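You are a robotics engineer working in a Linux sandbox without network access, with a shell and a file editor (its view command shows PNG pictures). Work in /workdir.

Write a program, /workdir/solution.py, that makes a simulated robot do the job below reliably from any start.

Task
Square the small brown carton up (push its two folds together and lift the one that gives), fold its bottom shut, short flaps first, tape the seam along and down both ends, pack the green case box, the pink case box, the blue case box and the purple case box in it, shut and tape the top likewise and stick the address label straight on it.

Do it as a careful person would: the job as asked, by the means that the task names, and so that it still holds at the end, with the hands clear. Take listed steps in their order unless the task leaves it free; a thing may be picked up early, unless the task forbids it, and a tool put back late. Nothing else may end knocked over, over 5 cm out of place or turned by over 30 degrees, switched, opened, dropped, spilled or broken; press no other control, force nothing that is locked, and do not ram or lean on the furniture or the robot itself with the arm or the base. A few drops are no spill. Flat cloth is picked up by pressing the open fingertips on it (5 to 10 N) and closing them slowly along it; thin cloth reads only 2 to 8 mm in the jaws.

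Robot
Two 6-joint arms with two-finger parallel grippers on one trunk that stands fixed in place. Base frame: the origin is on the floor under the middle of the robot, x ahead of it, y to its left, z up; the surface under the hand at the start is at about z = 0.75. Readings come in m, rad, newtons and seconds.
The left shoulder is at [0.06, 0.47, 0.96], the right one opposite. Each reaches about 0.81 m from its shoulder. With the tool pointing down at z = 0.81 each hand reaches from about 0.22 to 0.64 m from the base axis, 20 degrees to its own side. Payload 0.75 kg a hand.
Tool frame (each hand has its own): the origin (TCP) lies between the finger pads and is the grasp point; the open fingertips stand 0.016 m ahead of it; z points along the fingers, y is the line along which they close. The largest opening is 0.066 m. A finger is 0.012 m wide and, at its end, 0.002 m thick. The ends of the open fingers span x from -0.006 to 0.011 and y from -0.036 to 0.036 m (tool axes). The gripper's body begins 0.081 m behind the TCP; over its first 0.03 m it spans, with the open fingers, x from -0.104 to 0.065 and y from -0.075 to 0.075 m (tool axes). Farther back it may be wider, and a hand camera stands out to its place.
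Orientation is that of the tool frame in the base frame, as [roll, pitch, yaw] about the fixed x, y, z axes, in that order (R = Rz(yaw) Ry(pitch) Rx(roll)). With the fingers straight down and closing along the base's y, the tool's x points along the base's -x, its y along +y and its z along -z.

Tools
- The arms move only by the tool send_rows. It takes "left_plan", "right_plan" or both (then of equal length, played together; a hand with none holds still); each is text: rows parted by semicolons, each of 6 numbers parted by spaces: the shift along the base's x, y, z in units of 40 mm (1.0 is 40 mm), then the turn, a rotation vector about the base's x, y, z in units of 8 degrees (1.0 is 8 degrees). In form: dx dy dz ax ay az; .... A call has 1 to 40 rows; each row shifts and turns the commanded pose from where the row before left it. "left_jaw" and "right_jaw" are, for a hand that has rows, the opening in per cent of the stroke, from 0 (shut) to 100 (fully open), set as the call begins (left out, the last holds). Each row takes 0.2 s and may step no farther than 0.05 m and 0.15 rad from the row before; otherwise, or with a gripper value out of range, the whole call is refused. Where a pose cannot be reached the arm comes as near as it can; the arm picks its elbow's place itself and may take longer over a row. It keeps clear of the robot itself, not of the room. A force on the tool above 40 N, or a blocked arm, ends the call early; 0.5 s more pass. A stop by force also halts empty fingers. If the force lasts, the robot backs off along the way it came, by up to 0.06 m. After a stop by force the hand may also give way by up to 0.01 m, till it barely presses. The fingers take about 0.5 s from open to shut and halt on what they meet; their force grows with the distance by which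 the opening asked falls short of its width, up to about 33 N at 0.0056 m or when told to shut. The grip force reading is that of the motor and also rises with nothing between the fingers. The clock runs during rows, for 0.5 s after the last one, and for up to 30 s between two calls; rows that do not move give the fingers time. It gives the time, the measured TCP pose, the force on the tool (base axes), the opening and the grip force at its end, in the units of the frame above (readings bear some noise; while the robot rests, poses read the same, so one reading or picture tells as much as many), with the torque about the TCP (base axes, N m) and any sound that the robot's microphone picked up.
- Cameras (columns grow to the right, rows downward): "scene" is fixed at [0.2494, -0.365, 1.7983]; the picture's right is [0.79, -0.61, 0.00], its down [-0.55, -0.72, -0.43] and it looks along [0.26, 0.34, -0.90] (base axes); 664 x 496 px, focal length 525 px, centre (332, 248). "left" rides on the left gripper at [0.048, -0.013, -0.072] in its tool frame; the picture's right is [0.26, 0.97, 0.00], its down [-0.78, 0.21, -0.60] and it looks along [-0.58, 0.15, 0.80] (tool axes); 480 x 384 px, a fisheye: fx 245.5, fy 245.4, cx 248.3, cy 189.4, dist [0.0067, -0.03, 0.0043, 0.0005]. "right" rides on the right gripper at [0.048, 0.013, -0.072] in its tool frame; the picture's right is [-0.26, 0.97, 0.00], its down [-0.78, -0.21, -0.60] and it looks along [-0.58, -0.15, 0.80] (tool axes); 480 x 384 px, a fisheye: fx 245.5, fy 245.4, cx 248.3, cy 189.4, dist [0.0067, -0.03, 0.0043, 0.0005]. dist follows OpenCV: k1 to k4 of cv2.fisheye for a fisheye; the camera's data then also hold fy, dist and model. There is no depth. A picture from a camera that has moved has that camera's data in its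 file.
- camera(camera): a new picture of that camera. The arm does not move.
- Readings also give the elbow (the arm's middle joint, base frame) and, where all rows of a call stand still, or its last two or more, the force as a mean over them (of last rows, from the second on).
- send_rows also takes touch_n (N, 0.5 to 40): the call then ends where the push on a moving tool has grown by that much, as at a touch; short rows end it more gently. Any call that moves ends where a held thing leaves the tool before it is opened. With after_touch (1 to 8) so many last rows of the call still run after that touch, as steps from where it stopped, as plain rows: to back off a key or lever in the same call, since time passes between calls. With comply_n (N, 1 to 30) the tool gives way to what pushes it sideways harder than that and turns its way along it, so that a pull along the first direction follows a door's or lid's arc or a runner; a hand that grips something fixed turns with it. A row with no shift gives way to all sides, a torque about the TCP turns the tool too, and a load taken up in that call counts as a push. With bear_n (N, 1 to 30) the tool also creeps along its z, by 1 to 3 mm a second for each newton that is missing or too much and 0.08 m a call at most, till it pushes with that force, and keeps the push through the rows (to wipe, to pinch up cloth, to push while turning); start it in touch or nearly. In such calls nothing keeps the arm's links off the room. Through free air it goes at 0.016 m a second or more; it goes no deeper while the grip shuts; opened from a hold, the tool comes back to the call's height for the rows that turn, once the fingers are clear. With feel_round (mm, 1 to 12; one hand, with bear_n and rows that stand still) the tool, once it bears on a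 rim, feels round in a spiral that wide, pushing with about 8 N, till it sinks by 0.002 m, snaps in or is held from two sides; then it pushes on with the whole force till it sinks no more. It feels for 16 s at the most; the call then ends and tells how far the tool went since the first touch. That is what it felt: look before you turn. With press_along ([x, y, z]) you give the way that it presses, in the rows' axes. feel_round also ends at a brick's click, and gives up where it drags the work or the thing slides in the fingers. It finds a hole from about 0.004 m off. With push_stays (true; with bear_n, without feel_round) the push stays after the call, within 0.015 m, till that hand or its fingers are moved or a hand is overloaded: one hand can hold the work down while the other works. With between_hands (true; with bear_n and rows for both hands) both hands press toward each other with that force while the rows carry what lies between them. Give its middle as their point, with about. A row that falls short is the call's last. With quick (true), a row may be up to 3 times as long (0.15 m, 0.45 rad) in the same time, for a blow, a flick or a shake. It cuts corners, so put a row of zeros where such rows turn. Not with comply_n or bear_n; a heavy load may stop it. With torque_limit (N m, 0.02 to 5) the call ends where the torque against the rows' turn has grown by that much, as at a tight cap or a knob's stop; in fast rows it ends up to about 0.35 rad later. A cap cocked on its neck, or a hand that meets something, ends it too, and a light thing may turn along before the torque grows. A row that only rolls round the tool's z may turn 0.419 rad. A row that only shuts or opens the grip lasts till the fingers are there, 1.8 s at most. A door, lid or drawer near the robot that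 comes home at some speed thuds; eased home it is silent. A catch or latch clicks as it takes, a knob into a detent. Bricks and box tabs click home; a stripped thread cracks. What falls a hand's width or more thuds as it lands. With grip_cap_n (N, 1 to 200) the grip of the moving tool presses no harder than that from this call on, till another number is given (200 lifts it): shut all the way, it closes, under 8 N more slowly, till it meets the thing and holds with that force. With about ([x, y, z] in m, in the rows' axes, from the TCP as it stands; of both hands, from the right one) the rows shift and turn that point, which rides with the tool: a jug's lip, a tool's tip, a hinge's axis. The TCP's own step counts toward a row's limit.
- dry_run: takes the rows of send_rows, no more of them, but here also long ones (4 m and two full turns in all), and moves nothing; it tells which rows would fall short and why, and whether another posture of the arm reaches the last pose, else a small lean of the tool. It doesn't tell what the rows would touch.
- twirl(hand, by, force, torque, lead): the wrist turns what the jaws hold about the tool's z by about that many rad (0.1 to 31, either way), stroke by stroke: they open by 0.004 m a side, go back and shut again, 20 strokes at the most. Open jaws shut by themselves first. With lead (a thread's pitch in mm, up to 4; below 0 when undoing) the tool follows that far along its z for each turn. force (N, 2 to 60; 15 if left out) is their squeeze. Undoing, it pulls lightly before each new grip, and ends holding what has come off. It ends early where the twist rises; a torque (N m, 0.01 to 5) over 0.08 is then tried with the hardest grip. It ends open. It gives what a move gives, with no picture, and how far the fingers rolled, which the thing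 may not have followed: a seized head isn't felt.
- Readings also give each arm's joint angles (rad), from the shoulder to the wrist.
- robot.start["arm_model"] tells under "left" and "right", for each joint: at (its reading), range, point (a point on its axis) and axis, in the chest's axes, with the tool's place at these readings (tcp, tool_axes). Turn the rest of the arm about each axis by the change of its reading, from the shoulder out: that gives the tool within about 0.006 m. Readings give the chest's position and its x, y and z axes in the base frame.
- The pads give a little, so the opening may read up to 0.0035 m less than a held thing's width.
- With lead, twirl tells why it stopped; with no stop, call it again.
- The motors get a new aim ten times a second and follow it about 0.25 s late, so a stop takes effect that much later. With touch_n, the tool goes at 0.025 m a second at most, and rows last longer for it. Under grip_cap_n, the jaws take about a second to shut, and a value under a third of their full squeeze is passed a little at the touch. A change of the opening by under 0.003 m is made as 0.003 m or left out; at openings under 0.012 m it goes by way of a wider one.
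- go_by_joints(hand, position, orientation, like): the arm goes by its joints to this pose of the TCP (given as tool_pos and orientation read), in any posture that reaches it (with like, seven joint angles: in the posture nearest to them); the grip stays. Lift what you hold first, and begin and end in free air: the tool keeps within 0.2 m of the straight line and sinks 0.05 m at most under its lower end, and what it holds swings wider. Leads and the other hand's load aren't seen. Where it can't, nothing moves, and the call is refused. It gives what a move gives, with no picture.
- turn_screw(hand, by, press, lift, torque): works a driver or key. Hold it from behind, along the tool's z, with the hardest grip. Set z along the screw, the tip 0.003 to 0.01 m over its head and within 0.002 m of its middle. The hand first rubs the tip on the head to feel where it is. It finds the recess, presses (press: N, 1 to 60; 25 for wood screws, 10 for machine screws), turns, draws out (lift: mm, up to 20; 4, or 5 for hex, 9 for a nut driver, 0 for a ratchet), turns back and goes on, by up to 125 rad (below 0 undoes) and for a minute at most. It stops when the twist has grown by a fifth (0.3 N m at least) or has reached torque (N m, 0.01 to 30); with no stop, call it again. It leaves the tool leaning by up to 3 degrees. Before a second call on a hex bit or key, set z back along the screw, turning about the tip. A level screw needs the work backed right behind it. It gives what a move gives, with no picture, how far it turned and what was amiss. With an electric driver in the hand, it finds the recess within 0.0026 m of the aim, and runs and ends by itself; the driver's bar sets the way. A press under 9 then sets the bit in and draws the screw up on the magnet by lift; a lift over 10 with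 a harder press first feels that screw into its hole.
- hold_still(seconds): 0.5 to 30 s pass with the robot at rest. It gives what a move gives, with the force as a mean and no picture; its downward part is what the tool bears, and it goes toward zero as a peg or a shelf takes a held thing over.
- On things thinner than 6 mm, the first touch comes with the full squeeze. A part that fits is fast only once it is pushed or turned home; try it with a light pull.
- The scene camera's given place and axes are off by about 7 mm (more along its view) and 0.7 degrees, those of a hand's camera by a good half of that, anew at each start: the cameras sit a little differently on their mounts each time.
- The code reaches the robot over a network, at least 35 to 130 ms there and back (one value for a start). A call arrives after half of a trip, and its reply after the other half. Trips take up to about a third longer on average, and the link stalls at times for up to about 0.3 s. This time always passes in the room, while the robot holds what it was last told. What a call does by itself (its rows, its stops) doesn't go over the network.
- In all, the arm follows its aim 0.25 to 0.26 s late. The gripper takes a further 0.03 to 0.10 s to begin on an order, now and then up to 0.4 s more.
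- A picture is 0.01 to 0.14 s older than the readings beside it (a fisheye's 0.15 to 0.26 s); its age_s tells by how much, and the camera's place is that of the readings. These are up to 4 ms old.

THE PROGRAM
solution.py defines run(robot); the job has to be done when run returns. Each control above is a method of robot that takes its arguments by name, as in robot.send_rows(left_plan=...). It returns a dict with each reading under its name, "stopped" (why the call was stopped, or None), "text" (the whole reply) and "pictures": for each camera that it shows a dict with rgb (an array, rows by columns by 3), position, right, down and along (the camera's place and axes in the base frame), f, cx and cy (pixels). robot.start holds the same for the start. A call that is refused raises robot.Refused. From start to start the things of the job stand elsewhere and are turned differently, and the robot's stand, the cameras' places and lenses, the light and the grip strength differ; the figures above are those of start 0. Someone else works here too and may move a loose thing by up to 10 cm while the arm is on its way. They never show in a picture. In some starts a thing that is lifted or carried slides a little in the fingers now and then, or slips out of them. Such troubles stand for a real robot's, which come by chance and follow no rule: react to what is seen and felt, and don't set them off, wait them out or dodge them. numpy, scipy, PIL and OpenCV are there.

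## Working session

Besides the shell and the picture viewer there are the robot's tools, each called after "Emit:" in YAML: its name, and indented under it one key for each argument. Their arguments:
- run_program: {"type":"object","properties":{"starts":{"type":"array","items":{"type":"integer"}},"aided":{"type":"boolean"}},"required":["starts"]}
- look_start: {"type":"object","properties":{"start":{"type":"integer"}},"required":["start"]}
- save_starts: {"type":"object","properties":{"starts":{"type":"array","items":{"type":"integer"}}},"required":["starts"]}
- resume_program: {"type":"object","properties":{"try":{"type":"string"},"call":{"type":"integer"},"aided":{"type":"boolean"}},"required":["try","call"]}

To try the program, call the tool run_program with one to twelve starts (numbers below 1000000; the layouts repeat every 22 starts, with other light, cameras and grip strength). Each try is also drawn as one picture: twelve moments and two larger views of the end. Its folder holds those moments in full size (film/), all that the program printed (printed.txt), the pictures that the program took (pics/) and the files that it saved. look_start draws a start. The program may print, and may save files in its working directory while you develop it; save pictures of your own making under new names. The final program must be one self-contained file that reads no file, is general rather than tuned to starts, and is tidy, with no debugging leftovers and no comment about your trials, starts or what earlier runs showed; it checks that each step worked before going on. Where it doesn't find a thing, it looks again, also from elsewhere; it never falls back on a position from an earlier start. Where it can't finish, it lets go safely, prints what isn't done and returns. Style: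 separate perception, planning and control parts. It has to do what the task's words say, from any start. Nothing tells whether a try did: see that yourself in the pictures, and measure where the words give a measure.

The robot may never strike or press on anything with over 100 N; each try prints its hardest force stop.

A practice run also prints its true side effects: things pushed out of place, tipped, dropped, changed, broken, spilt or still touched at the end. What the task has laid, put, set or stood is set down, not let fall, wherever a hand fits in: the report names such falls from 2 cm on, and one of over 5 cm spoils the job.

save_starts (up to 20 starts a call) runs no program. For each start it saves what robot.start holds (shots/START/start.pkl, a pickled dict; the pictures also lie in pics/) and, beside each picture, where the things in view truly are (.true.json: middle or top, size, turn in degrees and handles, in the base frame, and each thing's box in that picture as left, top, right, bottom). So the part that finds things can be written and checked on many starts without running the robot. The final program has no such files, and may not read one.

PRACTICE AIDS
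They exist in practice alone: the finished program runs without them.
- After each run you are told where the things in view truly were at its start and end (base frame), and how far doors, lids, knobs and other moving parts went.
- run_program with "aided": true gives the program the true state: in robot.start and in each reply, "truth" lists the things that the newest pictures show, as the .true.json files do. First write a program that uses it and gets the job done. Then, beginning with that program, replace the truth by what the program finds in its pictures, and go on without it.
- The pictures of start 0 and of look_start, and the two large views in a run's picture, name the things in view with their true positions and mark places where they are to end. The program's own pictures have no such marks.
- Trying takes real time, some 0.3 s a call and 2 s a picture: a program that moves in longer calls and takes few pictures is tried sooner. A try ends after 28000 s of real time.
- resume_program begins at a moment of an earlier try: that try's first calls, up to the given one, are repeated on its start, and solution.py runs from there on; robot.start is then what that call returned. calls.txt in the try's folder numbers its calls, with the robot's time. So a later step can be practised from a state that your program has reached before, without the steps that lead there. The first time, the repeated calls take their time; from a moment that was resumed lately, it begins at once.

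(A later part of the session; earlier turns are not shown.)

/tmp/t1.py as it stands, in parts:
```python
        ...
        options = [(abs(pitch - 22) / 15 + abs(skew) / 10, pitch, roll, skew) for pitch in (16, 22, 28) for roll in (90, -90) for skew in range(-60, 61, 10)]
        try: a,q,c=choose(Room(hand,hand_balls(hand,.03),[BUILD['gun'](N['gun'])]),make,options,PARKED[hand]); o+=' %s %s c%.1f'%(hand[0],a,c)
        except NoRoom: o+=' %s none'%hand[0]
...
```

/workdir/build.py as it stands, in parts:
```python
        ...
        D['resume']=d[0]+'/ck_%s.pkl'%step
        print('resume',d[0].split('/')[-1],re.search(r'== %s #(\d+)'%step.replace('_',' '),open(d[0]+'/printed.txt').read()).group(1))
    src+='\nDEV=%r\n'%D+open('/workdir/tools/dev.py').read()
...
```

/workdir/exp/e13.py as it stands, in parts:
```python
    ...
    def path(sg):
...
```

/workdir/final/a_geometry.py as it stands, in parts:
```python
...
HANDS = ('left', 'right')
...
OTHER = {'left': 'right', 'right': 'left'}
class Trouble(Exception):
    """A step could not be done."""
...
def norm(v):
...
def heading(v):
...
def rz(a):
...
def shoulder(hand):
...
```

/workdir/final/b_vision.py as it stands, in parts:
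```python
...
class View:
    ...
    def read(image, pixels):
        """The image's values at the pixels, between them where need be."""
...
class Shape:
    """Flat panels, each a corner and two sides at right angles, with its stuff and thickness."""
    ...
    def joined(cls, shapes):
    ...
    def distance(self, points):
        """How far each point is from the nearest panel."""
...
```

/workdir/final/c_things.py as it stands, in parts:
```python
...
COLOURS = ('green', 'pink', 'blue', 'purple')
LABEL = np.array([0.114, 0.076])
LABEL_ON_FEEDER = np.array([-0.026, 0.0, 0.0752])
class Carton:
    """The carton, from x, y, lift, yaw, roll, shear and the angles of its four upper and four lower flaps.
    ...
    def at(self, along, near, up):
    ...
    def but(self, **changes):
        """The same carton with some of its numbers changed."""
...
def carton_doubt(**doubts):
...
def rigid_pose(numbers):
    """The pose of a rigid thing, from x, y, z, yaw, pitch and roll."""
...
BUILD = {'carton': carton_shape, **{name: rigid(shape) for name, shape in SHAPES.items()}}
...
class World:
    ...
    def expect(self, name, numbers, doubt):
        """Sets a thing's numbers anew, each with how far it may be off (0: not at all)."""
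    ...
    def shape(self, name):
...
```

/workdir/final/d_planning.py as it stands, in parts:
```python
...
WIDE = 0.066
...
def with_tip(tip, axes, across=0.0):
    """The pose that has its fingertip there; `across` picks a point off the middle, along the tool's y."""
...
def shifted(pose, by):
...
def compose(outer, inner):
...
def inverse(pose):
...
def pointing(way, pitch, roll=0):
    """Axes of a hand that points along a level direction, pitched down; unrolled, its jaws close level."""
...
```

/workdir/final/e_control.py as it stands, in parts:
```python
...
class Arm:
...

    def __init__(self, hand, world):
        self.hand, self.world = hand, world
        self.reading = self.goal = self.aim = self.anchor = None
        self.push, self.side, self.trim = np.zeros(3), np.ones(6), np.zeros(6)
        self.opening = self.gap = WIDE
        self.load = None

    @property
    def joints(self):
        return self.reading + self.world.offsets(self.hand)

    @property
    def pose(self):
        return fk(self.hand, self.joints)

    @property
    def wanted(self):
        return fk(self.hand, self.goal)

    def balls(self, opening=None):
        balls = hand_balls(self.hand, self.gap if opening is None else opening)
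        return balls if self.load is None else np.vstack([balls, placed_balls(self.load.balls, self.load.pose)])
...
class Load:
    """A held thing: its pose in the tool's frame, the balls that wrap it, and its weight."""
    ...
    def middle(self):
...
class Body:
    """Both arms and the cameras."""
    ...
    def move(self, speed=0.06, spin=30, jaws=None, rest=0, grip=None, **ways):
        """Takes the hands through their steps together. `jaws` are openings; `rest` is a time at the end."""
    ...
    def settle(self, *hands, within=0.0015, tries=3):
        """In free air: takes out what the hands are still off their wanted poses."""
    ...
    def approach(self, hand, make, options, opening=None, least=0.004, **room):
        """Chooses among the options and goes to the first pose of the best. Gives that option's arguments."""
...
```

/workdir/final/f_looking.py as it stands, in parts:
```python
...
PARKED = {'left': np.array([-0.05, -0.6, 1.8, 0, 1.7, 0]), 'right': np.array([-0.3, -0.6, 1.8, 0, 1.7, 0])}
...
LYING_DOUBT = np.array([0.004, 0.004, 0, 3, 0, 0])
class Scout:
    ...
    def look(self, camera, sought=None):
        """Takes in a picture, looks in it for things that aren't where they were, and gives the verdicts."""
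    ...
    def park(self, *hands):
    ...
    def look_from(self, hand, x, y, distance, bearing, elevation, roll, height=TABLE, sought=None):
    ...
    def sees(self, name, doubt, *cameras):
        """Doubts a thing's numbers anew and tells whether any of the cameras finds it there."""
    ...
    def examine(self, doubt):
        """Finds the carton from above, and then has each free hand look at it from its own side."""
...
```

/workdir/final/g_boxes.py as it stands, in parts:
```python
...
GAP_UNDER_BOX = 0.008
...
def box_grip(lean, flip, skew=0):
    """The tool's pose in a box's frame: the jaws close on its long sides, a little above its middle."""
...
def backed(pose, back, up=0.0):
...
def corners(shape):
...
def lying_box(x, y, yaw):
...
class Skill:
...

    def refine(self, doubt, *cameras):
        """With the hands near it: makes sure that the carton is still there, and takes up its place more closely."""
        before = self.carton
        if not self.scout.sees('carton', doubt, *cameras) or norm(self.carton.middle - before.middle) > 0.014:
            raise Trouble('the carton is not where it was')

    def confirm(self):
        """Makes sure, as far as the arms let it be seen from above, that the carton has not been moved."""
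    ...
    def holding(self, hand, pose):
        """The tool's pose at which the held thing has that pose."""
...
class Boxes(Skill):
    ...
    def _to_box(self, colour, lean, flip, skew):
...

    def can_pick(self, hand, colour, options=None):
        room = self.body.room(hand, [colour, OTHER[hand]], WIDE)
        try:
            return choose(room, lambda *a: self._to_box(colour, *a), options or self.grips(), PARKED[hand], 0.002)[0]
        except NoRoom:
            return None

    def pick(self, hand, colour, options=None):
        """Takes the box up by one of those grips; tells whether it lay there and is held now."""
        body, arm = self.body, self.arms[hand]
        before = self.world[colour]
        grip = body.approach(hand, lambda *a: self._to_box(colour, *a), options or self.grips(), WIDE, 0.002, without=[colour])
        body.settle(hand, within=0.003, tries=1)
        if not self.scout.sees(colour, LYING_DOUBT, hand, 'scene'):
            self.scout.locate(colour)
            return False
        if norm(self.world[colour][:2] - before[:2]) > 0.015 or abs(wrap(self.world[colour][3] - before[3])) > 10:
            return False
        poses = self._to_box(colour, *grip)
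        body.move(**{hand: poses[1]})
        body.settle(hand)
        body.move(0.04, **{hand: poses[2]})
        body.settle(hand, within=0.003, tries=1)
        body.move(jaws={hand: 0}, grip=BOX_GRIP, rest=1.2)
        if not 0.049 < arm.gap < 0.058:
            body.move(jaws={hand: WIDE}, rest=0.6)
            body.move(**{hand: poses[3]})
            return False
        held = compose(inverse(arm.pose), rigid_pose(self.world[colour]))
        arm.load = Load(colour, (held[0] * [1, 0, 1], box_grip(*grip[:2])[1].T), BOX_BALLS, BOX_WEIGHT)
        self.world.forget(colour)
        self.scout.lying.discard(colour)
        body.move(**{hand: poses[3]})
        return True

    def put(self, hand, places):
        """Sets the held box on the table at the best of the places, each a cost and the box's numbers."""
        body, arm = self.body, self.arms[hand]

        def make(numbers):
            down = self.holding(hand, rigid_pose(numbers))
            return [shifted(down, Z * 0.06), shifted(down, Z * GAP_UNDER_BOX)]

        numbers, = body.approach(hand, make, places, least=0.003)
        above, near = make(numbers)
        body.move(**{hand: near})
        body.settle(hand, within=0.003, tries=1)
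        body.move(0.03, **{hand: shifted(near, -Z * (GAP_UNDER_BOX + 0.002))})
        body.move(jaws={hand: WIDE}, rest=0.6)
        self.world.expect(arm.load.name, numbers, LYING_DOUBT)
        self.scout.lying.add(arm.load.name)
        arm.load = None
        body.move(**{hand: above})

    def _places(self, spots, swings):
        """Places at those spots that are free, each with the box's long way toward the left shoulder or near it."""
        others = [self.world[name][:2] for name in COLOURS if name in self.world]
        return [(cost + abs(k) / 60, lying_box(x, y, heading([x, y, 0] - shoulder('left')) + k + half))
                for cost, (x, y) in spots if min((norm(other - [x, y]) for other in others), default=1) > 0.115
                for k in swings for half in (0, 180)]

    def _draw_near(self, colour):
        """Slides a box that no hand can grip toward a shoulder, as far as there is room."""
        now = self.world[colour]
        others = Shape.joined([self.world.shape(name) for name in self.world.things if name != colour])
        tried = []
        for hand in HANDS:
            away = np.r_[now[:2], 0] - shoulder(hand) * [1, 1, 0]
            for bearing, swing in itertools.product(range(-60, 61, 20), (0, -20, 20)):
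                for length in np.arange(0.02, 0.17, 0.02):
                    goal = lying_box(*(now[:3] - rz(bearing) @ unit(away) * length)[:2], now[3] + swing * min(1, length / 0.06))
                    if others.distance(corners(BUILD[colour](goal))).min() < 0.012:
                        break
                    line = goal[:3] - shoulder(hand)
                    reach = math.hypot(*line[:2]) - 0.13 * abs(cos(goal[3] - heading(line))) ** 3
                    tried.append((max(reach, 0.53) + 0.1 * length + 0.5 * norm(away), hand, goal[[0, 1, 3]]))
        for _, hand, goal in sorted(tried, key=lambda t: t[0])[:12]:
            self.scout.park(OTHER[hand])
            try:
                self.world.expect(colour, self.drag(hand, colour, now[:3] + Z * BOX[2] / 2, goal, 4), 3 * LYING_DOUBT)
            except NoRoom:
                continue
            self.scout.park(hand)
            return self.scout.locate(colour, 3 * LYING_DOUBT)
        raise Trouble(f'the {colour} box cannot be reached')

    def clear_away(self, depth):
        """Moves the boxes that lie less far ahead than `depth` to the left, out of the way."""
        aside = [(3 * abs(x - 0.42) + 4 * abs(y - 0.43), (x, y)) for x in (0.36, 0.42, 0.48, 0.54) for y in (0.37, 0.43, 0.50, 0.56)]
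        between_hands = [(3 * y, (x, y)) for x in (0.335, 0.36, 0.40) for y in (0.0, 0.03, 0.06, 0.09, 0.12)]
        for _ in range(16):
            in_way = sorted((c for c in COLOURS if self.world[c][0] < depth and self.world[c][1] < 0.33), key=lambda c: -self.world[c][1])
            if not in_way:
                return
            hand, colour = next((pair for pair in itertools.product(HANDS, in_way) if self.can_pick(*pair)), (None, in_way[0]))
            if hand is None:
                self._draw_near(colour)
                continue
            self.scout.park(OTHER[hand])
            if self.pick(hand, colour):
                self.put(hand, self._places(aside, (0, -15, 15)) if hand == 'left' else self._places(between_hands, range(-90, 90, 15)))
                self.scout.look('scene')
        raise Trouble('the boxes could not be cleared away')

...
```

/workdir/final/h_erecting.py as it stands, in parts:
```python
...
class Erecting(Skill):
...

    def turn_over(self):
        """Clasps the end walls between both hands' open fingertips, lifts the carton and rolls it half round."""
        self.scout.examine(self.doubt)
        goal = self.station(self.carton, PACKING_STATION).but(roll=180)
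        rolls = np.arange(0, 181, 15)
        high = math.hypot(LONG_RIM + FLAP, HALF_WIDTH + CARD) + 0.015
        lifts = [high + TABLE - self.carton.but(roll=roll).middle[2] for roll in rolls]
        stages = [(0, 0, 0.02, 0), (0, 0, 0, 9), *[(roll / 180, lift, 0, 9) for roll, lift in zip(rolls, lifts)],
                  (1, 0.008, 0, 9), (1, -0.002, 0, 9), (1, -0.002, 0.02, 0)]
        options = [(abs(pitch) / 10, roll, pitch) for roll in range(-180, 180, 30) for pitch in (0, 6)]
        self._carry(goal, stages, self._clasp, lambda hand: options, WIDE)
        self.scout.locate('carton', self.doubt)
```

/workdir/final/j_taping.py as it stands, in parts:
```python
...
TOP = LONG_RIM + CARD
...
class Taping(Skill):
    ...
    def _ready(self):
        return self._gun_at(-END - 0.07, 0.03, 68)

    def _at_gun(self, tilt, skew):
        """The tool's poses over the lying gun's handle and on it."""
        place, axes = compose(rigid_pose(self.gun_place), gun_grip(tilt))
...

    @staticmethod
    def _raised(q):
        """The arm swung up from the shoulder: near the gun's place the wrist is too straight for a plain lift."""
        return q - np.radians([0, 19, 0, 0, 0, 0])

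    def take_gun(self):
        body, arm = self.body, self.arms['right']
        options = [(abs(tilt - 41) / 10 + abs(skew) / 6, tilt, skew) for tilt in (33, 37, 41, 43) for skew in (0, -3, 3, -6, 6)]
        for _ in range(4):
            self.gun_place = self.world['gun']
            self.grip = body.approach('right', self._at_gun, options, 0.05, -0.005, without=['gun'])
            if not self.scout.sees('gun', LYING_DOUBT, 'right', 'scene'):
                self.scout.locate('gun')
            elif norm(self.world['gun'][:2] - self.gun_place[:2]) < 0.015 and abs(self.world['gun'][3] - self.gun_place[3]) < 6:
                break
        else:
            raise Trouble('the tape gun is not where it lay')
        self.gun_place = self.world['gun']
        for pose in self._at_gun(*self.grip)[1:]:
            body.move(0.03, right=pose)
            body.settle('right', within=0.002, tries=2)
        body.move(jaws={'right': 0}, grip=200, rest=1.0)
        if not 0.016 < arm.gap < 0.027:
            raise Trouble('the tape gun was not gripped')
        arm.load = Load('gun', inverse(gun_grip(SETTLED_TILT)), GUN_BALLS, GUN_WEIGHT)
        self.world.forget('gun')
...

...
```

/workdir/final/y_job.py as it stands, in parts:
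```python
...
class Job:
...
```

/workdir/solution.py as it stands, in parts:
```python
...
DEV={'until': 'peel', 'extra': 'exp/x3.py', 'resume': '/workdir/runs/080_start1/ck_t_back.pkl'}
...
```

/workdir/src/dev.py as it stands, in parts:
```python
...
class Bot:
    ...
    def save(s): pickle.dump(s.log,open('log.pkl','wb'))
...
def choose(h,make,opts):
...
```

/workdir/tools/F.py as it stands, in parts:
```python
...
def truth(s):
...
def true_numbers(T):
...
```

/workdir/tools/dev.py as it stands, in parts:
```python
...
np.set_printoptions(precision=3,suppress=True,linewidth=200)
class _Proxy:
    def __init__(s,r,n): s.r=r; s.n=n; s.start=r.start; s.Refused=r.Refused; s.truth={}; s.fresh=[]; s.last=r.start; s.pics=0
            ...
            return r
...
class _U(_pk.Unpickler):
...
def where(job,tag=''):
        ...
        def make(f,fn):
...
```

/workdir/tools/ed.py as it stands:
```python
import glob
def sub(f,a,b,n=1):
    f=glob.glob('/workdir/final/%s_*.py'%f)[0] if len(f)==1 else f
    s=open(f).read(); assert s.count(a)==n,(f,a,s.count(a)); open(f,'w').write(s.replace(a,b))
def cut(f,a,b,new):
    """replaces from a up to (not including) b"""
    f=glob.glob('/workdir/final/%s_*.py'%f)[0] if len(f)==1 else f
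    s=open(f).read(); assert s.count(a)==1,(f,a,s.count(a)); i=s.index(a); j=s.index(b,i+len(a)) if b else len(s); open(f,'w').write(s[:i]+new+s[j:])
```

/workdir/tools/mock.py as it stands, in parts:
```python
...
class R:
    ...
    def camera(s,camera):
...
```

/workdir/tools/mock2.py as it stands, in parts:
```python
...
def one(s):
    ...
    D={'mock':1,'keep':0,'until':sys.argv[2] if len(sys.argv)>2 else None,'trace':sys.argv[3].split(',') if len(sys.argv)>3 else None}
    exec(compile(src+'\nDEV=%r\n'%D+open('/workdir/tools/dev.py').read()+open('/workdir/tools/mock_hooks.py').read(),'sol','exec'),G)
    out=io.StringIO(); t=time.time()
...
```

```bash
cd /workdir && sed -i "s/\[BUILD\['gun'\](N\['gun'\])\]/[BUILD['gun'](N['gun'])] if 'gun' in N else []/" /tmp/t1.py && python3 /tmp/t1.py
```

```text
0 [ 0.68  0.11 14.  ]  l [22, 90, 0] c1.2 r none
1 [0.65 0.16 0.  ]  l [22, 90, 0] c0.4 r none
2 [ 0.67  0.17 30.  ]  l [22, 90, -10] c1.6 r none
3 [ 0.68  0.25 17.  ]  l [22, 90, 0] c0.3 r none
4 [ 0.64  0.05 12.  ]  l [22, 90, -10] c1.6 r [22, -90, 0] c1.2
5 [0.65 0.23 6.  ]  l [22, 90, 0] c0.4 r none
6 [0.65 0.21 0.  ]  l [22, 90, 0] c0.4 r none
7 [  0.66   0.24 -23.  ]  l [22, 90, 0] c0.4 r none
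8 [ 0.63  0.22 21.  ]  l [22, 90, 0] c0.3 r none
9 [ 0.67  0.2  31.  ]  l [22, 90, 0] c0.9 r none
10 [ 0.63  0.2  19.  ]  l [22, 90, 0] c0.3 r none
11 [  0.63   0.12 -24.  ]  l [22, -90, 0] c0.4 r none
12 [  0.68   0.16 -14.  ]  l [22, -90, 0] c0.4 r none
13 [  0.68   0.09 -15.  ]  l [22, -90, 0] c0.4 r none
14 [  0.7    0.13 -20.  ]  l [22, -90, 0] c0.4 r none
15 [ 0.67  0.14 32.  ]  l [22, 90, -20] c2.6 r none
16 [0.65 0.11 0.  ]  l [22, 90, 0] c0.3 r [22, 90, 40] c7.9
17 [  0.62   0.19 -28.  ]  l [22, 90, 0] c0.4 r none
18 [ 0.68  0.14 27.  ]  l [22, 90, -10] c1.9 r none
19 [0.6  0.01 0.  ]  l [22, 90, 0] c0.5 r [22, -90, 0] c0.9
20 [ 0.59  0.09 28.  ]  l [22, 90, -10] c1.8 r [22, -90, 0] c0.4
21 [  0.65   0.21 -10.  ]  l [22, -90, 0] c0.4 r none
```

```bash
cd /workdir && cat > final/k_label.py <<'E'

# ======================================================================================
# The steps: the address label
# ======================================================================================

PINCH_DEPTH = 0.013
LABEL_ASIDE = 0.042
LABEL_BALLS = np.array([[x, y, -0.5 * (x + 0.05), 0.02] for x in (-0.03, 0, 0.03) for y in (-0.02, 0.02)])


def label_grip(pitch, roll, skew):
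    """The tool's pose in the label's frame: one finger over and one under the end that overhangs the feeder."""
    return with_tip((PINCH_DEPTH - LABEL[0] / 2, 0, 0), pointing(rz(skew) @ X, pitch, roll))


class Labelling(Skill):
    """Peels the label off its feeder with the left hand and sticks it on the carton."""

    def _to_label(self, *grip):
        place, axes = compose(rigid_pose(self.world['feeder']), (LABEL_ON_FEEDER, np.eye(3)))
        pinch = compose((place, axes), label_grip(*grip))
        return [backed(pinch, 0.07), backed(pinch, 0.03), pinch,
                *[shifted(pinch, axes @ [-back, 0, up]) for back, up in ((0.01, 0.012), (0.05, 0.04), (0.10, 0.085))]]

    def take(self):
        body, arm = self.body, self.arms['left']
        self.scout.examine(self.doubt)
        options = [(abs(skew) / 10, 22, roll, skew) for roll in (90, -90) for skew in range(-45, 31, 5)]
        grip = body.approach('left', self._to_label, options, 0.03, without=['feeder'])
        self.scout.sees('feeder', LYING_DOUBT / 2, 'left', 'scene')
        poses = self._to_label(*grip)
        body.move(left=poses[1])
        body.settle('left')
        body.move(0.03, left=poses[2])
        body.settle('left')
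        body.move(jaws={'left': 0}, grip=200, rest=0.8)
        arm.load = Load('label', inverse(label_grip(*grip)), LABEL_BALLS, 0)
        for pose in poses[3:]:
            body.move(0.03, left=pose)

    def _laying(self, height, back=0.0):
        """The left hand with the pinched end so high over its place. While the drooping far end rests
        on the carton, the pinched end comes down along an arc about it."""
        carton, free = self.carton, LABEL[0] - PINCH_DEPTH
        ahead = free - math.sqrt(free ** 2 - min(height, 0.055) ** 2)
        return self.holding('left', (carton.at(back - ahead, LABEL_ASIDE, TOP + height), rz(carton.yaw - 90)))

    def _dab(self, along, height, yaw, pitch, force=0.0):
        """The two open right fingertips side by side over the label."""
        carton = self.carton
        return (*with_tip(carton.at(along, LABEL_ASIDE, TOP + height), pointing(rz(yaw) @ carton.along, pitch)), -Z * force)

    def stick(self):
        body = self.body
        spots = (-0.042, -0.014, 0.014, 0.042)
        body.approach('left', lambda: [self._laying(height) for height in (0.11, 0.055, 0.012)], [(0,)], without=['carton'])
        options = [(abs(yaw) / 20 + abs(pitch - 62) / 10, yaw, pitch) for yaw in (0, 15, 30) for pitch in (55, 62, 70)]
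        lean = body.approach('right', lambda *lean: [self._dab(-0.13, 0.06, *lean), *[self._dab(a, 0.01, *lean) for a in spots]],
                             options, 0.048, without=['carton', 'left'])
        self.confirm()
        body.move(left=self._laying(0.075))
        body.settle('left')
        body.move(0.02, left=[self._laying(height) for height in (0.055, 0.04, 0.025, 0.012)])
        body.settle('left', tries=1)

        def press(along):
            body.move(0.04, right=[self._dab(along, 0.016, *lean), self._dab(along, 0.003, *lean, 8)], rest=0.6)

        body.move(right=self._dab(spots[0], 0.025, *lean))
        body.settle('right', tries=2)
        press(spots[0])
        away = [self._laying(0.012, 0.03), self._laying(0.03, 0.07)]
        self.arms['left'].load = None
        body.move(jaws={'left': 0.014}, rest=0.6)
        body.move(0.02, left=away)
        self.scout.park('left')
        for before, along in zip(spots, spots[1:]):
            body.move(0.04, right=self._dab(before, 0.016, *lean))
            press(along)
        body.move(0.04, right=self._dab(spots[-1], 0.05, *lean))
        self.scout.park('right')
E
python3 - <<'E'
import sys; sys.path.insert(0,'tools')
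from ed import *
cut('h',"    @property\n    def doubt","    def turn_over","")
sub('g',"    def refine(self","""    @property
    def doubt(self):
        \"\"\"How far the standing carton's numbers may be off.\"\"\"
        upper = self.carton.upper
        return carton_doubt(place=0.008, yaw=3, shear=4 if upper.max() < 45 else 1.5, upper=2 * (upper.min() < 85))

    def refine(self""")
E
cat > exp/x3.py <<'E'
def lab(job,*cams):
    p=job.body.robot
    for c in cams:
        p.camera(camera=c); t=[t for t in p.fresh if t['name']=='address label']
        if t and c==cams[0]: a=job.body.arms['left']; t=t[0]; print('      label',t['centre'],t['yaw'],t['tilt'],t['foot_top_z'])
def dev_label(job):
    m=Body.move
    def g(self,*a,**k):
        m(self,*a,**k)
        import sys
        if sys._getframe(1).f_code.co_name in('stick','press'): where(job); lab(job,'scene')
    Body.move=g
    job.labelling.stick(); Body.move=m; lab(job,'scene'); print(job.labelling.carton.at(0,LABEL_ASIDE,TOP),job.labelling.carton.yaw)
    job.scout.look_from('right',*job.labelling.carton.middle[:2],.25,230,35,0,.86)
E
python3 tools/mock2.py 1,15,14 && ./build.py from=081:peel until=label extra=exp/x3.py
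```

```text
 1 (17s)  long_flaps:1956 r reach -2.4; long_flaps:1958 r reach 2.6; take:2157 l feeder -1.8; take:2160 l feeder -20.0
15 (16s)  put_gun:2106 r reach 14.3
resume 081_start1 844
```

Emit:
resume_program:
  try: "081_start1"
  call: 844
  aided: true

```text
start 1: the program ran to its end; ended at 1495 s after 40 calls; force stops 0; side effects: none; picture: runs/082_start1/film.png
truly, at the start (base frame, m): green case box middle [0.346, 0.102, 0.769], turned -41.0 degrees; small brown carton inside top [0.435, -0.085, 0.838], turned -90.0 degrees; pink case box middle [0.376, 0.24, 0.769], turned 170.0 degrees; blue case box middle [0.487, 0.139, 0.769], turned 90.0 degrees; purple case box middle [0.692, -0.273, 0.769], turned -83.0 degrees; address label middle [0.625, 0.16, 0.825], turned -90.0 degrees; small brown carton back bottom flap middle [0.386, -0.255, 0.762], turned to 0.0 degrees (shut 90.0, open 0.0); small brown carton front bottom flap middle [0.386, -0.085, 0.752], turned to 0.0 degrees (shut 90.0, open 0.0); small brown carton back wall middle [0.48, -0.255, 0.762], turned to 178.0 degrees (shut 90.0, open 0.0); small brown carton left bottom flap middle [0.39, -0.05, 0.759], turned to 0.0 degrees (shut 90.0, open 0.0); small brown carton left wall middle [0.48, -0.05, 0.759], turned to 2.0 degrees (shut 90.0, open 0.0); small brown carton back top flap middle [0.574, -0.255, 0.762], turned to 0.0 degrees (shut 90.0, open 0.0); small brown carton front top flap middle [0.574, -0.085, 0.752], turned to 0.0 degrees (shut 90.0, open 0.0); small brown carton left top flap middle [0.57, -0.05, 0.759], turned to 0.0 degrees (shut 90.0, open 0.0); red tape gun middle [0.499, -0.503, 0.779], turned 5.0 degrees; label feeder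 middle [0.651, 0.16, 0.787], turned -90.0 degrees
truly, at the end (base frame, m): small brown carton middle [0.48, -0.081, 0.802], turned -35.0 degrees; address label middle [0.407, -0.188, 0.855], turned -126.0 degrees; small brown carton back top flap middle [0.41, -0.191, 0.853], turned to 90.3 degrees (shut 90.0, open 0.0); small brown carton back wall middle [0.385, -0.227, 0.802], turned to 92.2 degrees (shut 90.0, open 0.0); small brown carton right top flap middle [0.496, -0.2, 0.849], turned to 90.0 degrees (shut 90.0, open 0.0); small brown carton left top flap middle [0.369, -0.107, 0.849], turned to 90.0 degrees (shut 90.0, open 0.0); small brown carton front top flap middle [0.455, -0.116, 0.853], turned to 90.2 degrees (shut 90.0, open 0.0); small brown carton left wall middle [0.333, -0.084, 0.802], turned to 87.8 degrees (shut 90.0, open 0.0); small brown carton right wall middle [0.532, -0.224, 0.802], turned to 87.8 degrees (shut 90.0, open 0.0); red tape gun middle [0.496, -0.498, 0.779], turned 2.0 degrees
truly, parts that move: small brown carton back bottom flap turns from 90 (shut) to 0 (open) degrees: 0 at the start, 0 to 0 on the way, 0 at the end; small brown carton front bottom flap turns from 90 (shut) to 0 (open) degrees: 0 at the start, 0 to 0 on the way, 0 at the end; small brown carton back wall turns from 90 (shut) to 0 (open) degrees: 178 at the start, 92.2 to 178 on the way, 92.2 at the end; small brown carton left bottom flap turns from 90 (shut) to 0 (open) degrees: 0 at the start, 0 to 0 on the way, 0 at the end; small brown carton left wall turns from 90 (shut) to 0 (open) degrees: 2 at the start, 2 to 87.8 on the way, 87.8 at the end; small brown carton back top flap turns from 90 (shut) to 0 (open) degrees: 0 at the start, 0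 to 90.3 on the way, 90.3 at the end; small brown carton front top flap turns from 90 (shut) to 0 (open) degrees: 0 at the start, 0 to 90.3 on the way, 90.2 at the end; small brown carton left top flap turns from 90 (shut) to 0 (open) degrees: 0 at the start, 0 to 90 on the way, 90 at the end
   #848  |L tip 390 -175 936 e(1 0 3) F(0 -4 3) g0.0 |R tip 517 -268 928 e(0 0 10) F(-13 -5 -2) g47.9
      label [0.415, -0.194, 0.908] -126.0 37 [0.877, 0.939]
   #851  |L tip 377 -166 871 e(1 1 1) F(2 -4 2) g0.0 |R tip 517 -268 928 e(0 0 10) F(-9 -2 0) g47.9
      label [0.409, -0.19, 0.864] -126.0 4 [0.855, 0.874]
   #854  |L tip 376 -166 871 e(0 0 1) F(1 -2 3) g0.0 |R tip 447 -215 893 e(2 1 10) F(14 6 -1) g47.9
      label [0.409, -0.189, 0.864] -126.0 3 [0.855, 0.873]
   #858  |L tip 376 -166 868 e(0 1 -2) F(3 -3 1) g0.0 |R tip 443 -218 858 e(-3 -1 -3) F(6 1 15) g47.5
      label [0.408, -0.189, 0.862] -126.0 0 [0.854, 0.869]
   #860  |L tip 376 -166 868 e(0 1 -2) F(2 0 3) g14.0 |R tip 443 -218 858 e(-2 -2 -3) F(6 2 14) g47.5
      label [0.407, -0.188, 0.859] -126.0 0 [0.854, 0.863]
   #862  |L tip 322 -129 888 e(0 -1 0) F(3 -13 -5) g14.0 |R tip 443 -218 859 e(-3 -2 -2) F(3 1 15) g47.5
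      label [0.407, -0.188, 0.855] -126.0 0 [0.854, 0.855]
   #865  |R tip 443 -219 874 e(-2 -2 0) F(-2 -1 -5) g47.9
      label [0.407, -0.188, 0.855] -126.0 0 [0.854, 0.855]
   #867  |R tip 420 -204 858 e(-3 -3 -3) F(3 0 14) g47.2
      label [0.407, -0.188, 0.855] -126.0 0 [0.854, 0.855]
   #869  |R tip 419 -200 873 e(-3 0 -1) F(-1 -1 -6) g47.9
      label [0.407, -0.188, 0.855] -126.0 0 [0.854, 0.855]
   #871  |R tip 398 -188 858 e(-2 -4 -3) F(5 -1 16) g47.2
      label [0.407, -0.188, 0.855] -126.0 0 [0.854, 0.855]
   #873  |R tip 397 -186 874 e(-3 -2 0) F(-2 0 -5) g47.9
      label [0.407, -0.188, 0.855] -126.0 0 [0.854, 0.855]
   #875  |R tip 376 -171 858 e(-1 -4 -3) F(5 0 16) g47.2
      label [0.407, -0.188, 0.855] -126.0 0 [0.854, 0.855]
   #877  |R tip 374 -170 906 e(-3 -2 -2) F(-2 -1 -4) g47.9
      label [0.407, -0.188, 0.855] -126.0 0 [0.854, 0.855]
      label [0.407, -0.188, 0.855] -126.0 0 [0.854, 0.855]
[ 0.411 -0.192  0.858] 54.397829428252315
    est [ 436 -158  804] yaw 54.4 roll 0 sh 1.9 up [90 90 90 90]
    tru [ 432 -154  802] yaw 54.8 t [0. 0. 1.] th [87.8] bot ? ? ? ? top 90 90 90 90
== label #884 t1495 cpu1
```

```bash
cd /workdir; ls runs/082_start1/pics | tail -4; python3 - <<'E'
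from PIL import Image; import glob
f=sorted(glob.glob('/workdir/runs/082_start1/pics/*right.png'))[-1]; g=sorted(glob.glob('/workdir/runs/082_start1/pics/*scene.png'))
a=Image.open(f); b=Image.open(g[-2]).crop((200,130,440,322)).resize((480,384)); 
im=Image.new('RGB',(960,384)); im.paste(a,(0,0)); im.paste(b,(480,0)); im.save('/workdir/view/a.png')
E
```

```text
959_right.json
959_right.png
960_scene.json
960_scene.png
```

View /workdir/view/a.png

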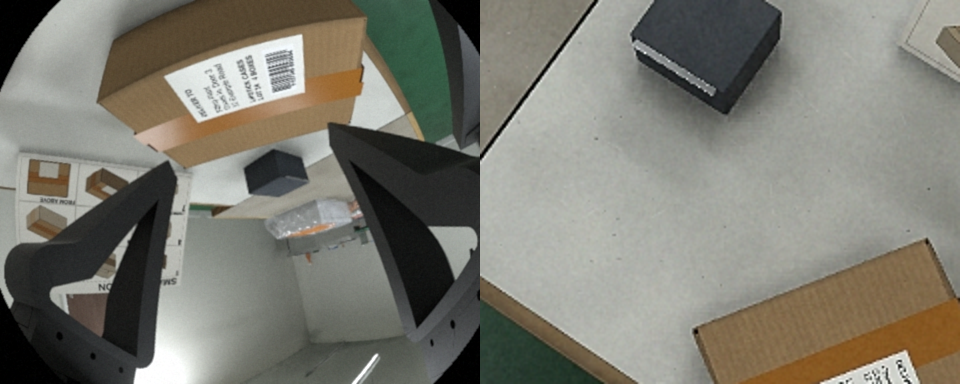

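```bash
cd /workdir && python3 - <<'E'
import sys; sys.path.insert(0,'tools')
from ed import *
# ---- boxes: choose the grip with the setting down in mind
cut('g',"    def can_pick(self","    def pick(self",'''    @staticmethod
    def _to_place(held, numbers):
        down = compose(rigid_pose(numbers), inverse(held))
        return [shifted(down, Z * 0.06), shifted(down, Z * GAP_UNDER_BOX)]

    def _grips_to(self, hand, colour, places):
        """The grips by which the hand can take the box up and also set it down at one of the places."""
        room = self.body.room(hand, [colour, OTHER[hand]], WIDE)

        def cost_of(make, options, least):
            try:
                return choose(room, make, options, PARKED[hand], least)[2]
            except NoRoom:
                return np.inf

        @functools.cache
        def setting_down(lean, flip):
            return cost_of(functools.partial(self._to_place, inverse(box_grip(lean, flip))), places, 0.006)

        grips = [(cost + setting_down(*grip[:2]), *grip) for cost, *grip in self.grips()
                 if cost_of(functools.partial(self._to_box, colour), [(0, *grip)], 0.002) < np.inf]
        return [grip for grip in grips if grip[0] < np.inf]

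''')
sub('g',"def pick(self, hand, colour, options=None):","def pick(self, hand, colour, grips):")
sub('g',"lambda *a: self._to_box(colour, *a), options or self.grips(), WIDE, 0.002","functools.partial(self._to_box, colour), grips, WIDE, 0.002")
cut('g',"\n        def make(numbers):\n            down","        numbers, = body","        make = functools.partial(self._to_place, arm.load.pose)\n")
cut('g',"    def _places(self","    def _draw_near",'''    def _places(self, hand, colour):
        """Free places for a box: aside for the left hand, and within the left hand's reach for the right one."""
        if hand == 'left':
            spots = [(3 * abs(x - 0.42) + 4 * abs(y - 0.43), x, y) for x in (0.36, 0.42, 0.48, 0.54) for y in (0.37, 0.43, 0.50, 0.56)]
        else:
            spots = [(3 * abs(y - 0.03), x, y) for x in (0.335, 0.37, 0.41, 0.46) for y in np.arange(-0.03, 0.13, 0.03)]
        others = Shape.joined([self.world.shape(name) for name in self.world.things if name != colour])
        places = [(cost + abs(swing) / 60, lying_box(x, y, heading([x, y, 0] - shoulder('left')) + swing)) for cost, x, y in spots
                  for swing in ((0, -15, 15) if hand == 'left' else range(-90, 90, 15))]
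        room = 0.055 if hand == 'left' else 0.018
        places = [(cost, box) for cost, box in places if others.distance(corners(BUILD[colour](box))).min() > room]
        return [(cost, box + [0, 0, 0, half, 0, 0]) for cost, box in places for half in (0, 180)]

''')
cut('g',"        aside = [(3 *","        for _ in range(16)","")
cut('g',"            hand, colour = next(","        raise Trouble('the boxes could",'''            for hand, colour in itertools.product(HANDS, in_way):
                places = self._places(hand, colour)
                grips = self._grips_to(hand, colour, places)
                if grips:
                    self.scout.park(OTHER[hand])
                    if self.pick(hand, colour, grips):
                        self.put(hand, places)
                        self.scout.look('scene')
                    break
            else:
                self._draw_near(in_way[0])
''')
# ---- dev log to file
sub('tools/dev.py',"class _Proxy:","""_print=print
def print(*a,**k):
    t=' '.join(map(str,a))
    if DEV.get('mock'): return _print(t)
    open('log.txt','a').write(t+'\\n')
    if DEV.get('loud') or t.startswith(('FAILED','Trouble','Not done','END')): _print(t[:260])
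class _Proxy:""")
sub('build.py',"open(d[0]+'/printed.txt')","open((glob.glob(d[0]+'/log.txt')+[d[0]+'/printed.txt'])[0])")
E
python3 tools/mock2.py 0-21
```

```text
 0 (17s) FAILED fetch #272 Trouble('the boxes could not be cleared away') clear_away:1579 < <lambda>:2251 < do:2263 
 1 (19s) FAILED fetch #282 Trouble('the boxes could not be cleared away') clear_away:1579 < <lambda>:2251 < do:2263 
 2 (8s) FAILED clear #187 Trouble('the boxes could not be cleared away') clear_away:1579 < <lambda>:2249 < do:2263 
 3 (12s) FAILED fetch #213 Trouble('the boxes could not be cleared away') clear_away:1579 < <lambda>:2251 < do:2263 
 4 (52s) FAILED clear #187 Trouble('the boxes could not be cleared away') clear_away:1579 < <lambda>:2249 < do:2263 
 5 (8s) FAILED fetch #100 Trouble('the purple box cannot be reached') _draw_near:1560 < clear_away:1578 < <lambda>:2251 < do:2263 
 6 (16s) FAILED fetch #262 Trouble('the boxes could not be cleared away') clear_away:1579 < <lambda>:2251 < do:2263 
 7 (4s) FAILED fetch #65 Trouble('the purple box cannot be reached') _draw_near:1560 < clear_away:1578 < <lambda>:2251 < do:2263 
 8 (18s) FAILED fetch #260 Trouble('the boxes could not be cleared away') clear_away:1579 < <lambda>:2251 < do:2263 
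 9 (16s) FAILED fetch #266 Trouble('the boxes could not be cleared away') clear_away:1579 < <lambda>:2251 < do:2263 
10 (9s) FAILED clear #126 Trouble('the boxes could not be cleared away') clear_away:1579 < <lambda>:2249 < do:2263 
11 (12s) FAILED fetch #197 Trouble('the boxes could not be cleared away') clear_away:1579 < <lambda>:2251 < do:2263 
12 (3s) FAILED fetch #59 Trouble('the purple box cannot be reached') _draw_near:1560 < clear_away:1578 < <lambda>:2251 < do:2263 
13 (17s) FAILED fetch #274 Trouble('the boxes could not be cleared away') clear_away:1579 < <lambda>:2251 < do:2263 
14 (17s) FAILED fetch #272 Trouble('the boxes could not be cleared away') clear_away:1579 < <lambda>:2251 < do:2263 
15 (15s) FAILED fetch #262 Trouble('the boxes could not be cleared away') clear_away:1579 < <lambda>:2251 < do:2263 
16 (27s) FAILED fetch #286 Trouble('the boxes could not be cleared away') clear_away:1579 < <lambda>:2251 < do:2263 
17 (16s) FAILED fetch #213 Trouble('the boxes could not be cleared away') clear_away:1579 < <lambda>:2251 < do:2263 
18 (8s) FAILED clear #189 Trouble('the boxes could not be cleared away') clear_away:1579 < <lambda>:2249 < do:2263 
19 (29s) FAILED fetch #225 Trouble('the boxes could not be cleared away') clear_away:1579 < <lambda>:2251 < do:2263 
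20 (32s) FAILED fetch #213 Trouble('the boxes could not be cleared away') clear_away:1579 < <lambda>:2251 < do:2263 
21 (4s) FAILED fetch #53 Trouble('the blue box cannot be reached') _draw_near:1560 < clear_away:1578 < <lambda>:2251 < do:2263 
```

```bash
cd /workdir && python3 tools/mock2.py 1 fetch fetch | grep -E "put|drag" | awk 'NR%5==1' | cut -c1-110 | head -8
```

```text
 1 (19s) #126 drag:1438 |R tip 692 -273 800 e(0 0 0) F(0 0 0) g50.0
   #139 put:1515 |R tip 335 120 779 e(0 0 0) F(0 0 0) g54.0
   #149 put:1515 |R tip 335 120 779 e(0 0 0) F(0 0 0) g54.0
   #159 put:1515 |R tip 335 120 779 e(0 0 0) F(0 0 0) g54.0
   #169 put:1515 |R tip 335 120 779 e(0 0 0) F(0 0 0) g54.0
   #179 put:1515 |R tip 335 120 779 e(0 0 0) F(0 0 0) g54.0
   #189 put:1515 |R tip 335 120 779 e(0 0 0) F(0 0 0) g54.0
   #199 put:1515 |R tip 335 120 779 e(0 0 0) F(0 0 0) g54.0
```

```bash
cd /workdir && python3 - <<'E'
import sys; sys.path.insert(0,'tools')
from ed import *
cut('g',"        others = Shape.joined([self.world.shape(name) for name in self.world.things if name != colour])\n        places","        return [(cost, box +",'''        others = [name for name in self.world.things if name != colour]
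        shape = Shape.joined([self.world.shape(name) for name in others])
        places = [(cost + abs(swing) / 60, lying_box(x, y, heading([x, y, 0] - shoulder('left')) + swing)) for cost, x, y in spots
                  for swing in ((0, -15, 15) if hand == 'left' else range(-90, 90, 15))
                  if all(norm(self.world[name][:2] - [x, y]) > 0.115 for name in others)]
        places = [(cost, box) for cost, box in places if shape.distance(corners(BUILD[colour](box))).min() > 0.018]
''')
E
python3 tools/mock2.py 0-21
```

```text
 0 (17s) FAILED fetch #223 Trouble('the boxes could not be cleared away') clear_away:1580 < <lambda>:2252 < do:2264 
 1 (14s) FAILED fetch #221 Trouble('the boxes could not be cleared away') clear_away:1580 < <lambda>:2252 < do:2264 
 2 (14s) FAILED fetch #223 Trouble('the boxes could not be cleared away') clear_away:1580 < <lambda>:2252 < do:2264 
 3 (23s)  long_flaps:1976 r reach -2.4; long_flaps:1978 r reach 2.6; take:2177 l feeder -1.8; take:2180 l feeder -20.0
 5 (5s) FAILED fetch #56 Trouble('the purple box cannot be reached') _draw_near:1561 < clear_away:1579 < <lambda>:2252 < do:2264 
 6 (15s) FAILED fetch #219 Trouble('the boxes could not be cleared away') clear_away:1580 < <lambda>:2252 < do:2264 
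 7 (5s) FAILED fetch #65 Trouble('the purple box cannot be reached') _draw_near:1561 < clear_away:1579 < <lambda>:2252 < do:2264 
 8 (18s) FAILED fetch #223 Trouble('the boxes could not be cleared away') clear_away:1580 < <lambda>:2252 < do:2264 
 9 (19s) FAILED fetch #223 Trouble('the boxes could not be cleared away') clear_away:1580 < <lambda>:2252 < do:2264 
10 (11s) FAILED flip #249 NoRoom('the left hand ') choose:949 < approach:1239 < _carry:1802 < turn_over:1863 < do:2264 pick:1497 r reach 14.2; pick:1506 r reach 14.9
11 (12s) FAILED fetch #210 Trouble('the boxes could not be cleared away') clear_away:1580 < <lambda>:2252 < do:2264 
12 (6s) FAILED fetch #59 Trouble('the purple box cannot be reached') _draw_near:1561 < clear_away:1579 < <lambda>:2252 < do:2264 
13 (14s) FAILED fetch #219 Trouble('the boxes could not be cleared away') clear_away:1580 < <lambda>:2252 < do:2264 
14 (14s) FAILED fetch #217 Trouble('the boxes could not be cleared away') clear_away:1580 < <lambda>:2252 < do:2264 
15 (14s) FAILED fetch #219 Trouble('the boxes could not be cleared away') clear_away:1580 < <lambda>:2252 < do:2264 
16 (27s) FAILED fetch #225 Trouble('the boxes could not be cleared away') clear_away:1580 < <lambda>:2252 < do:2264 
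17 (17s) FAILED fetch #211 Trouble('the boxes could not be cleared away') clear_away:1580 < <lambda>:2252 < do:2264 
18 (11s) FAILED fetch #215 Trouble('the boxes could not be cleared away') clear_away:1580 < <lambda>:2252 < do:2264 
19 (29s) FAILED fetch #227 Trouble('the boxes could not be cleared away') clear_away:1580 < <lambda>:2252 < do:2264 
20 (32s) FAILED fetch #211 Trouble('the boxes could not be cleared away') clear_away:1580 < <lambda>:2252 < do:2264 
21 (12s) FAILED fetch #214 Trouble('the boxes could not be cleared away') clear_away:1580 < <lambda>:2252 < do:2264 
```

```bash
cd /workdir && cat > /tmp/t2.py <<'E'
exec(open('/workdir/tools/F.py').read())
st=pickle.load(open('/workdir/shots/1/start.pkl','rb'))
class R: start=st
job=Job(R); w=job.world; B=job.boxes
N=true_numbers(truth(1))
for n in ('gun','feeder'): w.expect(n,N[n],np.ones(6))
w.expect('carton',Carton(N['carton']).but(place=(.42,-.19),yaw=0).numbers,np.ones(14))
for x,y in ((.335,.12),(.335,.06),(.335,0),(.41,.09)):
    w.expect('purple',lying_box(x,y,heading([x,y,0]-shoulder('left'))),np.ones(6))
    P=B._places('left','purple'); print(x,y,len(P),len(B._grips_to('left','purple',P)),len(B._grips_to('right','purple',B._places('right','purple'))))
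room=job.body.room('left',['purple','right'],WIDE)
for lean in (0,-15,15,-30,30,-45,45):
    try: print(lean,choose(room,functools.partial(B._to_place,inverse(box_grip(lean,1))),P,PARKED['left'],0.006)[::2])
    except NoRoom: print(lean,'none')
E
python3 /tmp/t2.py
```

```text
0.335 0.12 96 35 5
0.335 0.06 96 30 19
0.335 0 96 25 27
0.41 0.09 96 30 0
0 ([array([ 0.42  ,  0.43  ,  0.769 , -6.3402,  0.    ,  0.    ])], np.float64(0.12191318343735019))
-15 ([array([ 0.42  ,  0.43  ,  0.769 , -6.3402,  0.    ,  0.    ])], np.float64(0.18875106556235083))
15 ([array([ 0.42  ,  0.43  ,  0.769 , -6.3402,  0.    ,  0.    ])], np.float64(0.09980720340166953))
-30 ([array([  0.42  ,   0.43  ,   0.769 , -21.3402,   0.    ,   0.    ])], np.float64(1.1006330364753696))
30 ([array([ 0.42  ,  0.43  ,  0.769 , -6.3402,  0.    ,  0.    ])], np.float64(0.10595651011607765))
-45 ([array([ 0.42  ,  0.43  ,  0.769 , -6.3402,  0.    ,  0.    ])], np.float64(0.2638004504128105))
45 ([array([ 0.42  ,  0.43  ,  0.769 , -6.3402,  0.    ,  0.    ])], np.float64(0.13276663432418045))
```

```bash
cd /workdir && python3 - <<'E'
import sys; sys.path.insert(0,'tools')
from ed import *
sub('g',"[(3 * abs(x - 0.42) + 4 * abs(y - 0.43), x, y) for x in (0.36, 0.42, 0.48, 0.54) for y in (0.37, 0.43, 0.50, 0.56)]","[(4 * abs(x - 0.4) + 3 * y, x, y) for x in (0.33, 0.40, 0.47, 0.54) for y in (0.44, 0.50, 0.56, 0.62)]")
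sub('g',"self.world[c][1] < 0.33)","self.world[c][1] < 0.39)")
E
python3 tools/mock2.py 0-21
```

```text
 0 (18s)  long_flaps:1976 r reach -2.4; long_flaps:1978 r reach 2.6; take:2177 l feeder -1.8; take:2180 l feeder -20.0
 5 (16s)  put:1518 l blue -1.3
 7 (5s) FAILED fetch #75 Trouble('the purple box cannot be reached') _draw_near:1561 < clear_away:1579 < <lambda>:2252 < do:2264 
10 (16s)  pick:1497 r reach 14.2; pick:1506 r reach 14.9
12 (5s) FAILED fetch #69 Trouble('the purple box cannot be reached') _draw_near:1561 < clear_away:1579 < <lambda>:2252 < do:2264 
15 (15s)  put_gun:2126 r reach 14.3
16 (17s)  pick:1506 l feeder -2.2; put:1518 l pink -1.1
19 (20s)  long_flaps:1976 r reach 10.9
20 (19s)  long_flaps:1976 r reach -2.4; stick:2197 l q5 0.1; stick:2202 l q5 0.1; stick:2204 l q5 0.1
```

```bash
cd /workdir && cat > /tmp/t2.py <<'E'
exec(open('/workdir/tools/F.py').read())
for s in range(22):
    N=true_numbers(truth(s)); print(s,'c',np.round(N['carton'][[0,1,3]],2),*[np.round(N[c][[0,1,3]],2) for c in COLOURS if c in N and (N[c][0]>.56 or N[c][1]<0)],'g',np.round(N['gun'][[0,1,3]],2) if 'gun' in N else '')
E
python3 /tmp/t2.py | sed 's/  */ /g'; python3 tools/mock2.py 7,12 fetch fetch,flat | grep -E "drag|put" | cut -c1-60
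```

```text
0 c [ 0.5 -0.14 -2. ] [ 0.69 -0.16 26. ] g 
1 c [ 0.48 -0.17 0. ] [ 0.69 -0.27 -83. ] g [ 0.64 -0.54 5. ]
2 c [ 0.45 -0.14 -17. ] [ 0.63 -0.28 67. ] g 
3 c [ 0.43 -0.15 -3. ] [ 0.62 0.1 49. ] [ 0.66 -0.25 134. ] g 
4 c [ 0.43 -0.36 7. ] [ 0.35 -0.1 -177. ] [ 0.63 -0.13 -96. ] g [ 0.59 -0.69 5. ]
5 c [ 0.42 -0.14 -1. ] [ 0.64 0.11 177. ] g 
6 c [ 0.48 -0.12 0. ] [ 0.7 -0.17 71. ] g 
7 c [ 0.44 -0.08 -13. ] [ 0.65 -0.23 103. ] g [ 0.64 -0.44 5. ]
8 c [ 0.46 -0.1 -17. ] [ 0.65 -0.24 -114. ] g 
9 c [ 0.42 -0.14 -2. ] [ 0.61 -0.24 -79. ] g [ 0.59 -0.49 5. ]
10 c [ 0.48 -0.13 -8. ] [ 0.67 -0.13 75. ] g [ 0.64 -0.49 5. ]
11 c [ 0.46 -0.16 18. ] [ 0.69 -0.27 123. ] g 
12 c [ 0.45 -0.14 -10. ] [ 0.64 -0.16 162. ] g [ 0.59 -0.49 5. ]
13 c [ 0.44 -0.16 15. ] [ 0.7 -0.22 -95. ] g 
14 c [ 0.41 -0.16 5. ] [ 0.61 -0.18 92. ] g 
15 c [ 0.42 -0.12 5. ] [ 0.63 -0.22 -74. ] g 
16 c [ 0.46 -0.26 0. ] [ 0.72 -0.24 101. ] g 
17 c [ 0.42 -0.18 -5. ] [ 0.62 -0.09 108. ] [ 0.67 -0.35 163. ] g [ 0.64 -0.54 5. ]
18 c [ 0.42 -0.14 1. ] [ 0.67 -0.14 -80. ] g 
19 c [ 0.43 -0.32 0. ] [ 0.64 -0.14 -103. ] [ 0.65 -0.36 -3. ] g 
20 c [ 0.44 -0.27 7. ] [ 0.6 -0.07 -84. ] [ 0.62 -0.22 -99. ] g 
21 c [ 0.44 -0.13 -2. ] [ 0.64 0.07 144. ] [ 0.65 -0.12 -88. ] g 
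 7 (5s) #59 drag:1438 |R tip 440 -95 769 e(0 0 0) F(0 0 0) g
   #59 drag:1439s |R tip 440 -95 769 e(0 0 0) F(0 0 0) g50.0
   #60 drag:1440 |R tip 440 -95 761 e(0 0 0) F(0 0 0) g50.0
   #61 drag:1441 |R tip 420 -120 761 e(0 0 0) F(0 0 0) g50.0
   #62 drag:1442 |R tip 420 -120 811 e(0 0 0) F(0 0 0) g50.0
   #65 drag:1438 |R tip 649 -229 800 e(0 0 0) F(0 0 0) g50.0
   #65 drag:1439s |R tip 649 -229 800 e(0 0 0) F(0 0 0) g50.
   #66 drag:1440 |R tip 649 -229 792 e(0 0 0) F(0 0 0) g50.0
   #67 drag:1441 |R tip 605 -269 792 e(0 0 0) F(0 0 0) g50.0
   #68 drag:1442 |R tip 605 -269 842 e(0 0 0) F(0 0 0) g50.0
   #71 drag:1438 |R tip 605 -269 800 e(0 0 0) F(0 0 0) g50.0
   #71 drag:1439s |R tip 605 -269 800 e(0 0 0) F(0 0 0) g50.
   #72 drag:1440 |R tip 605 -269 792 e(0 0 0) F(0 0 0) g50.0
   #73 drag:1441 |R tip 601 -289 792 e(0 0 0) F(0 0 0) g50.0
   #74 drag:1442 |R tip 601 -289 842 e(0 0 0) F(0 0 0) g50.0
12 (5s) #59 drag:1438 |R tip 450 -156 769 e(0 0 0) F(0 0 0) 
   #59 drag:1439s |R tip 450 -156 769 e(0 0 0) F(0 0 0) g50.
   #60 drag:1440 |R tip 450 -156 761 e(0 0 0) F(0 0 0) g50.0
   #61 drag:1441 |R tip 420 -150 761 e(0 0 0) F(0 0 0) g50.0
   #62 drag:1442 |R tip 420 -150 811 e(0 0 0) F(0 0 0) g50.0
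   #65 drag:1438 |R tip 644 -156 800 e(0 0 0) F(0 0 0) g50.0
   #65 drag:1439s |R tip 644 -156 800 e(0 0 0) F(0 0 0) g50.
   #66 drag:1440 |R tip 644 -156 792 e(0 0 0) F(0 0 0) g50.0
   #67 drag:1441 |R tip 622 -212 792 e(0 0 0) F(0 0 0) g50.0
   #68 drag:1442 |R tip 622 -212 842 e(0 0 0) F(0 0 0) g50.0
```

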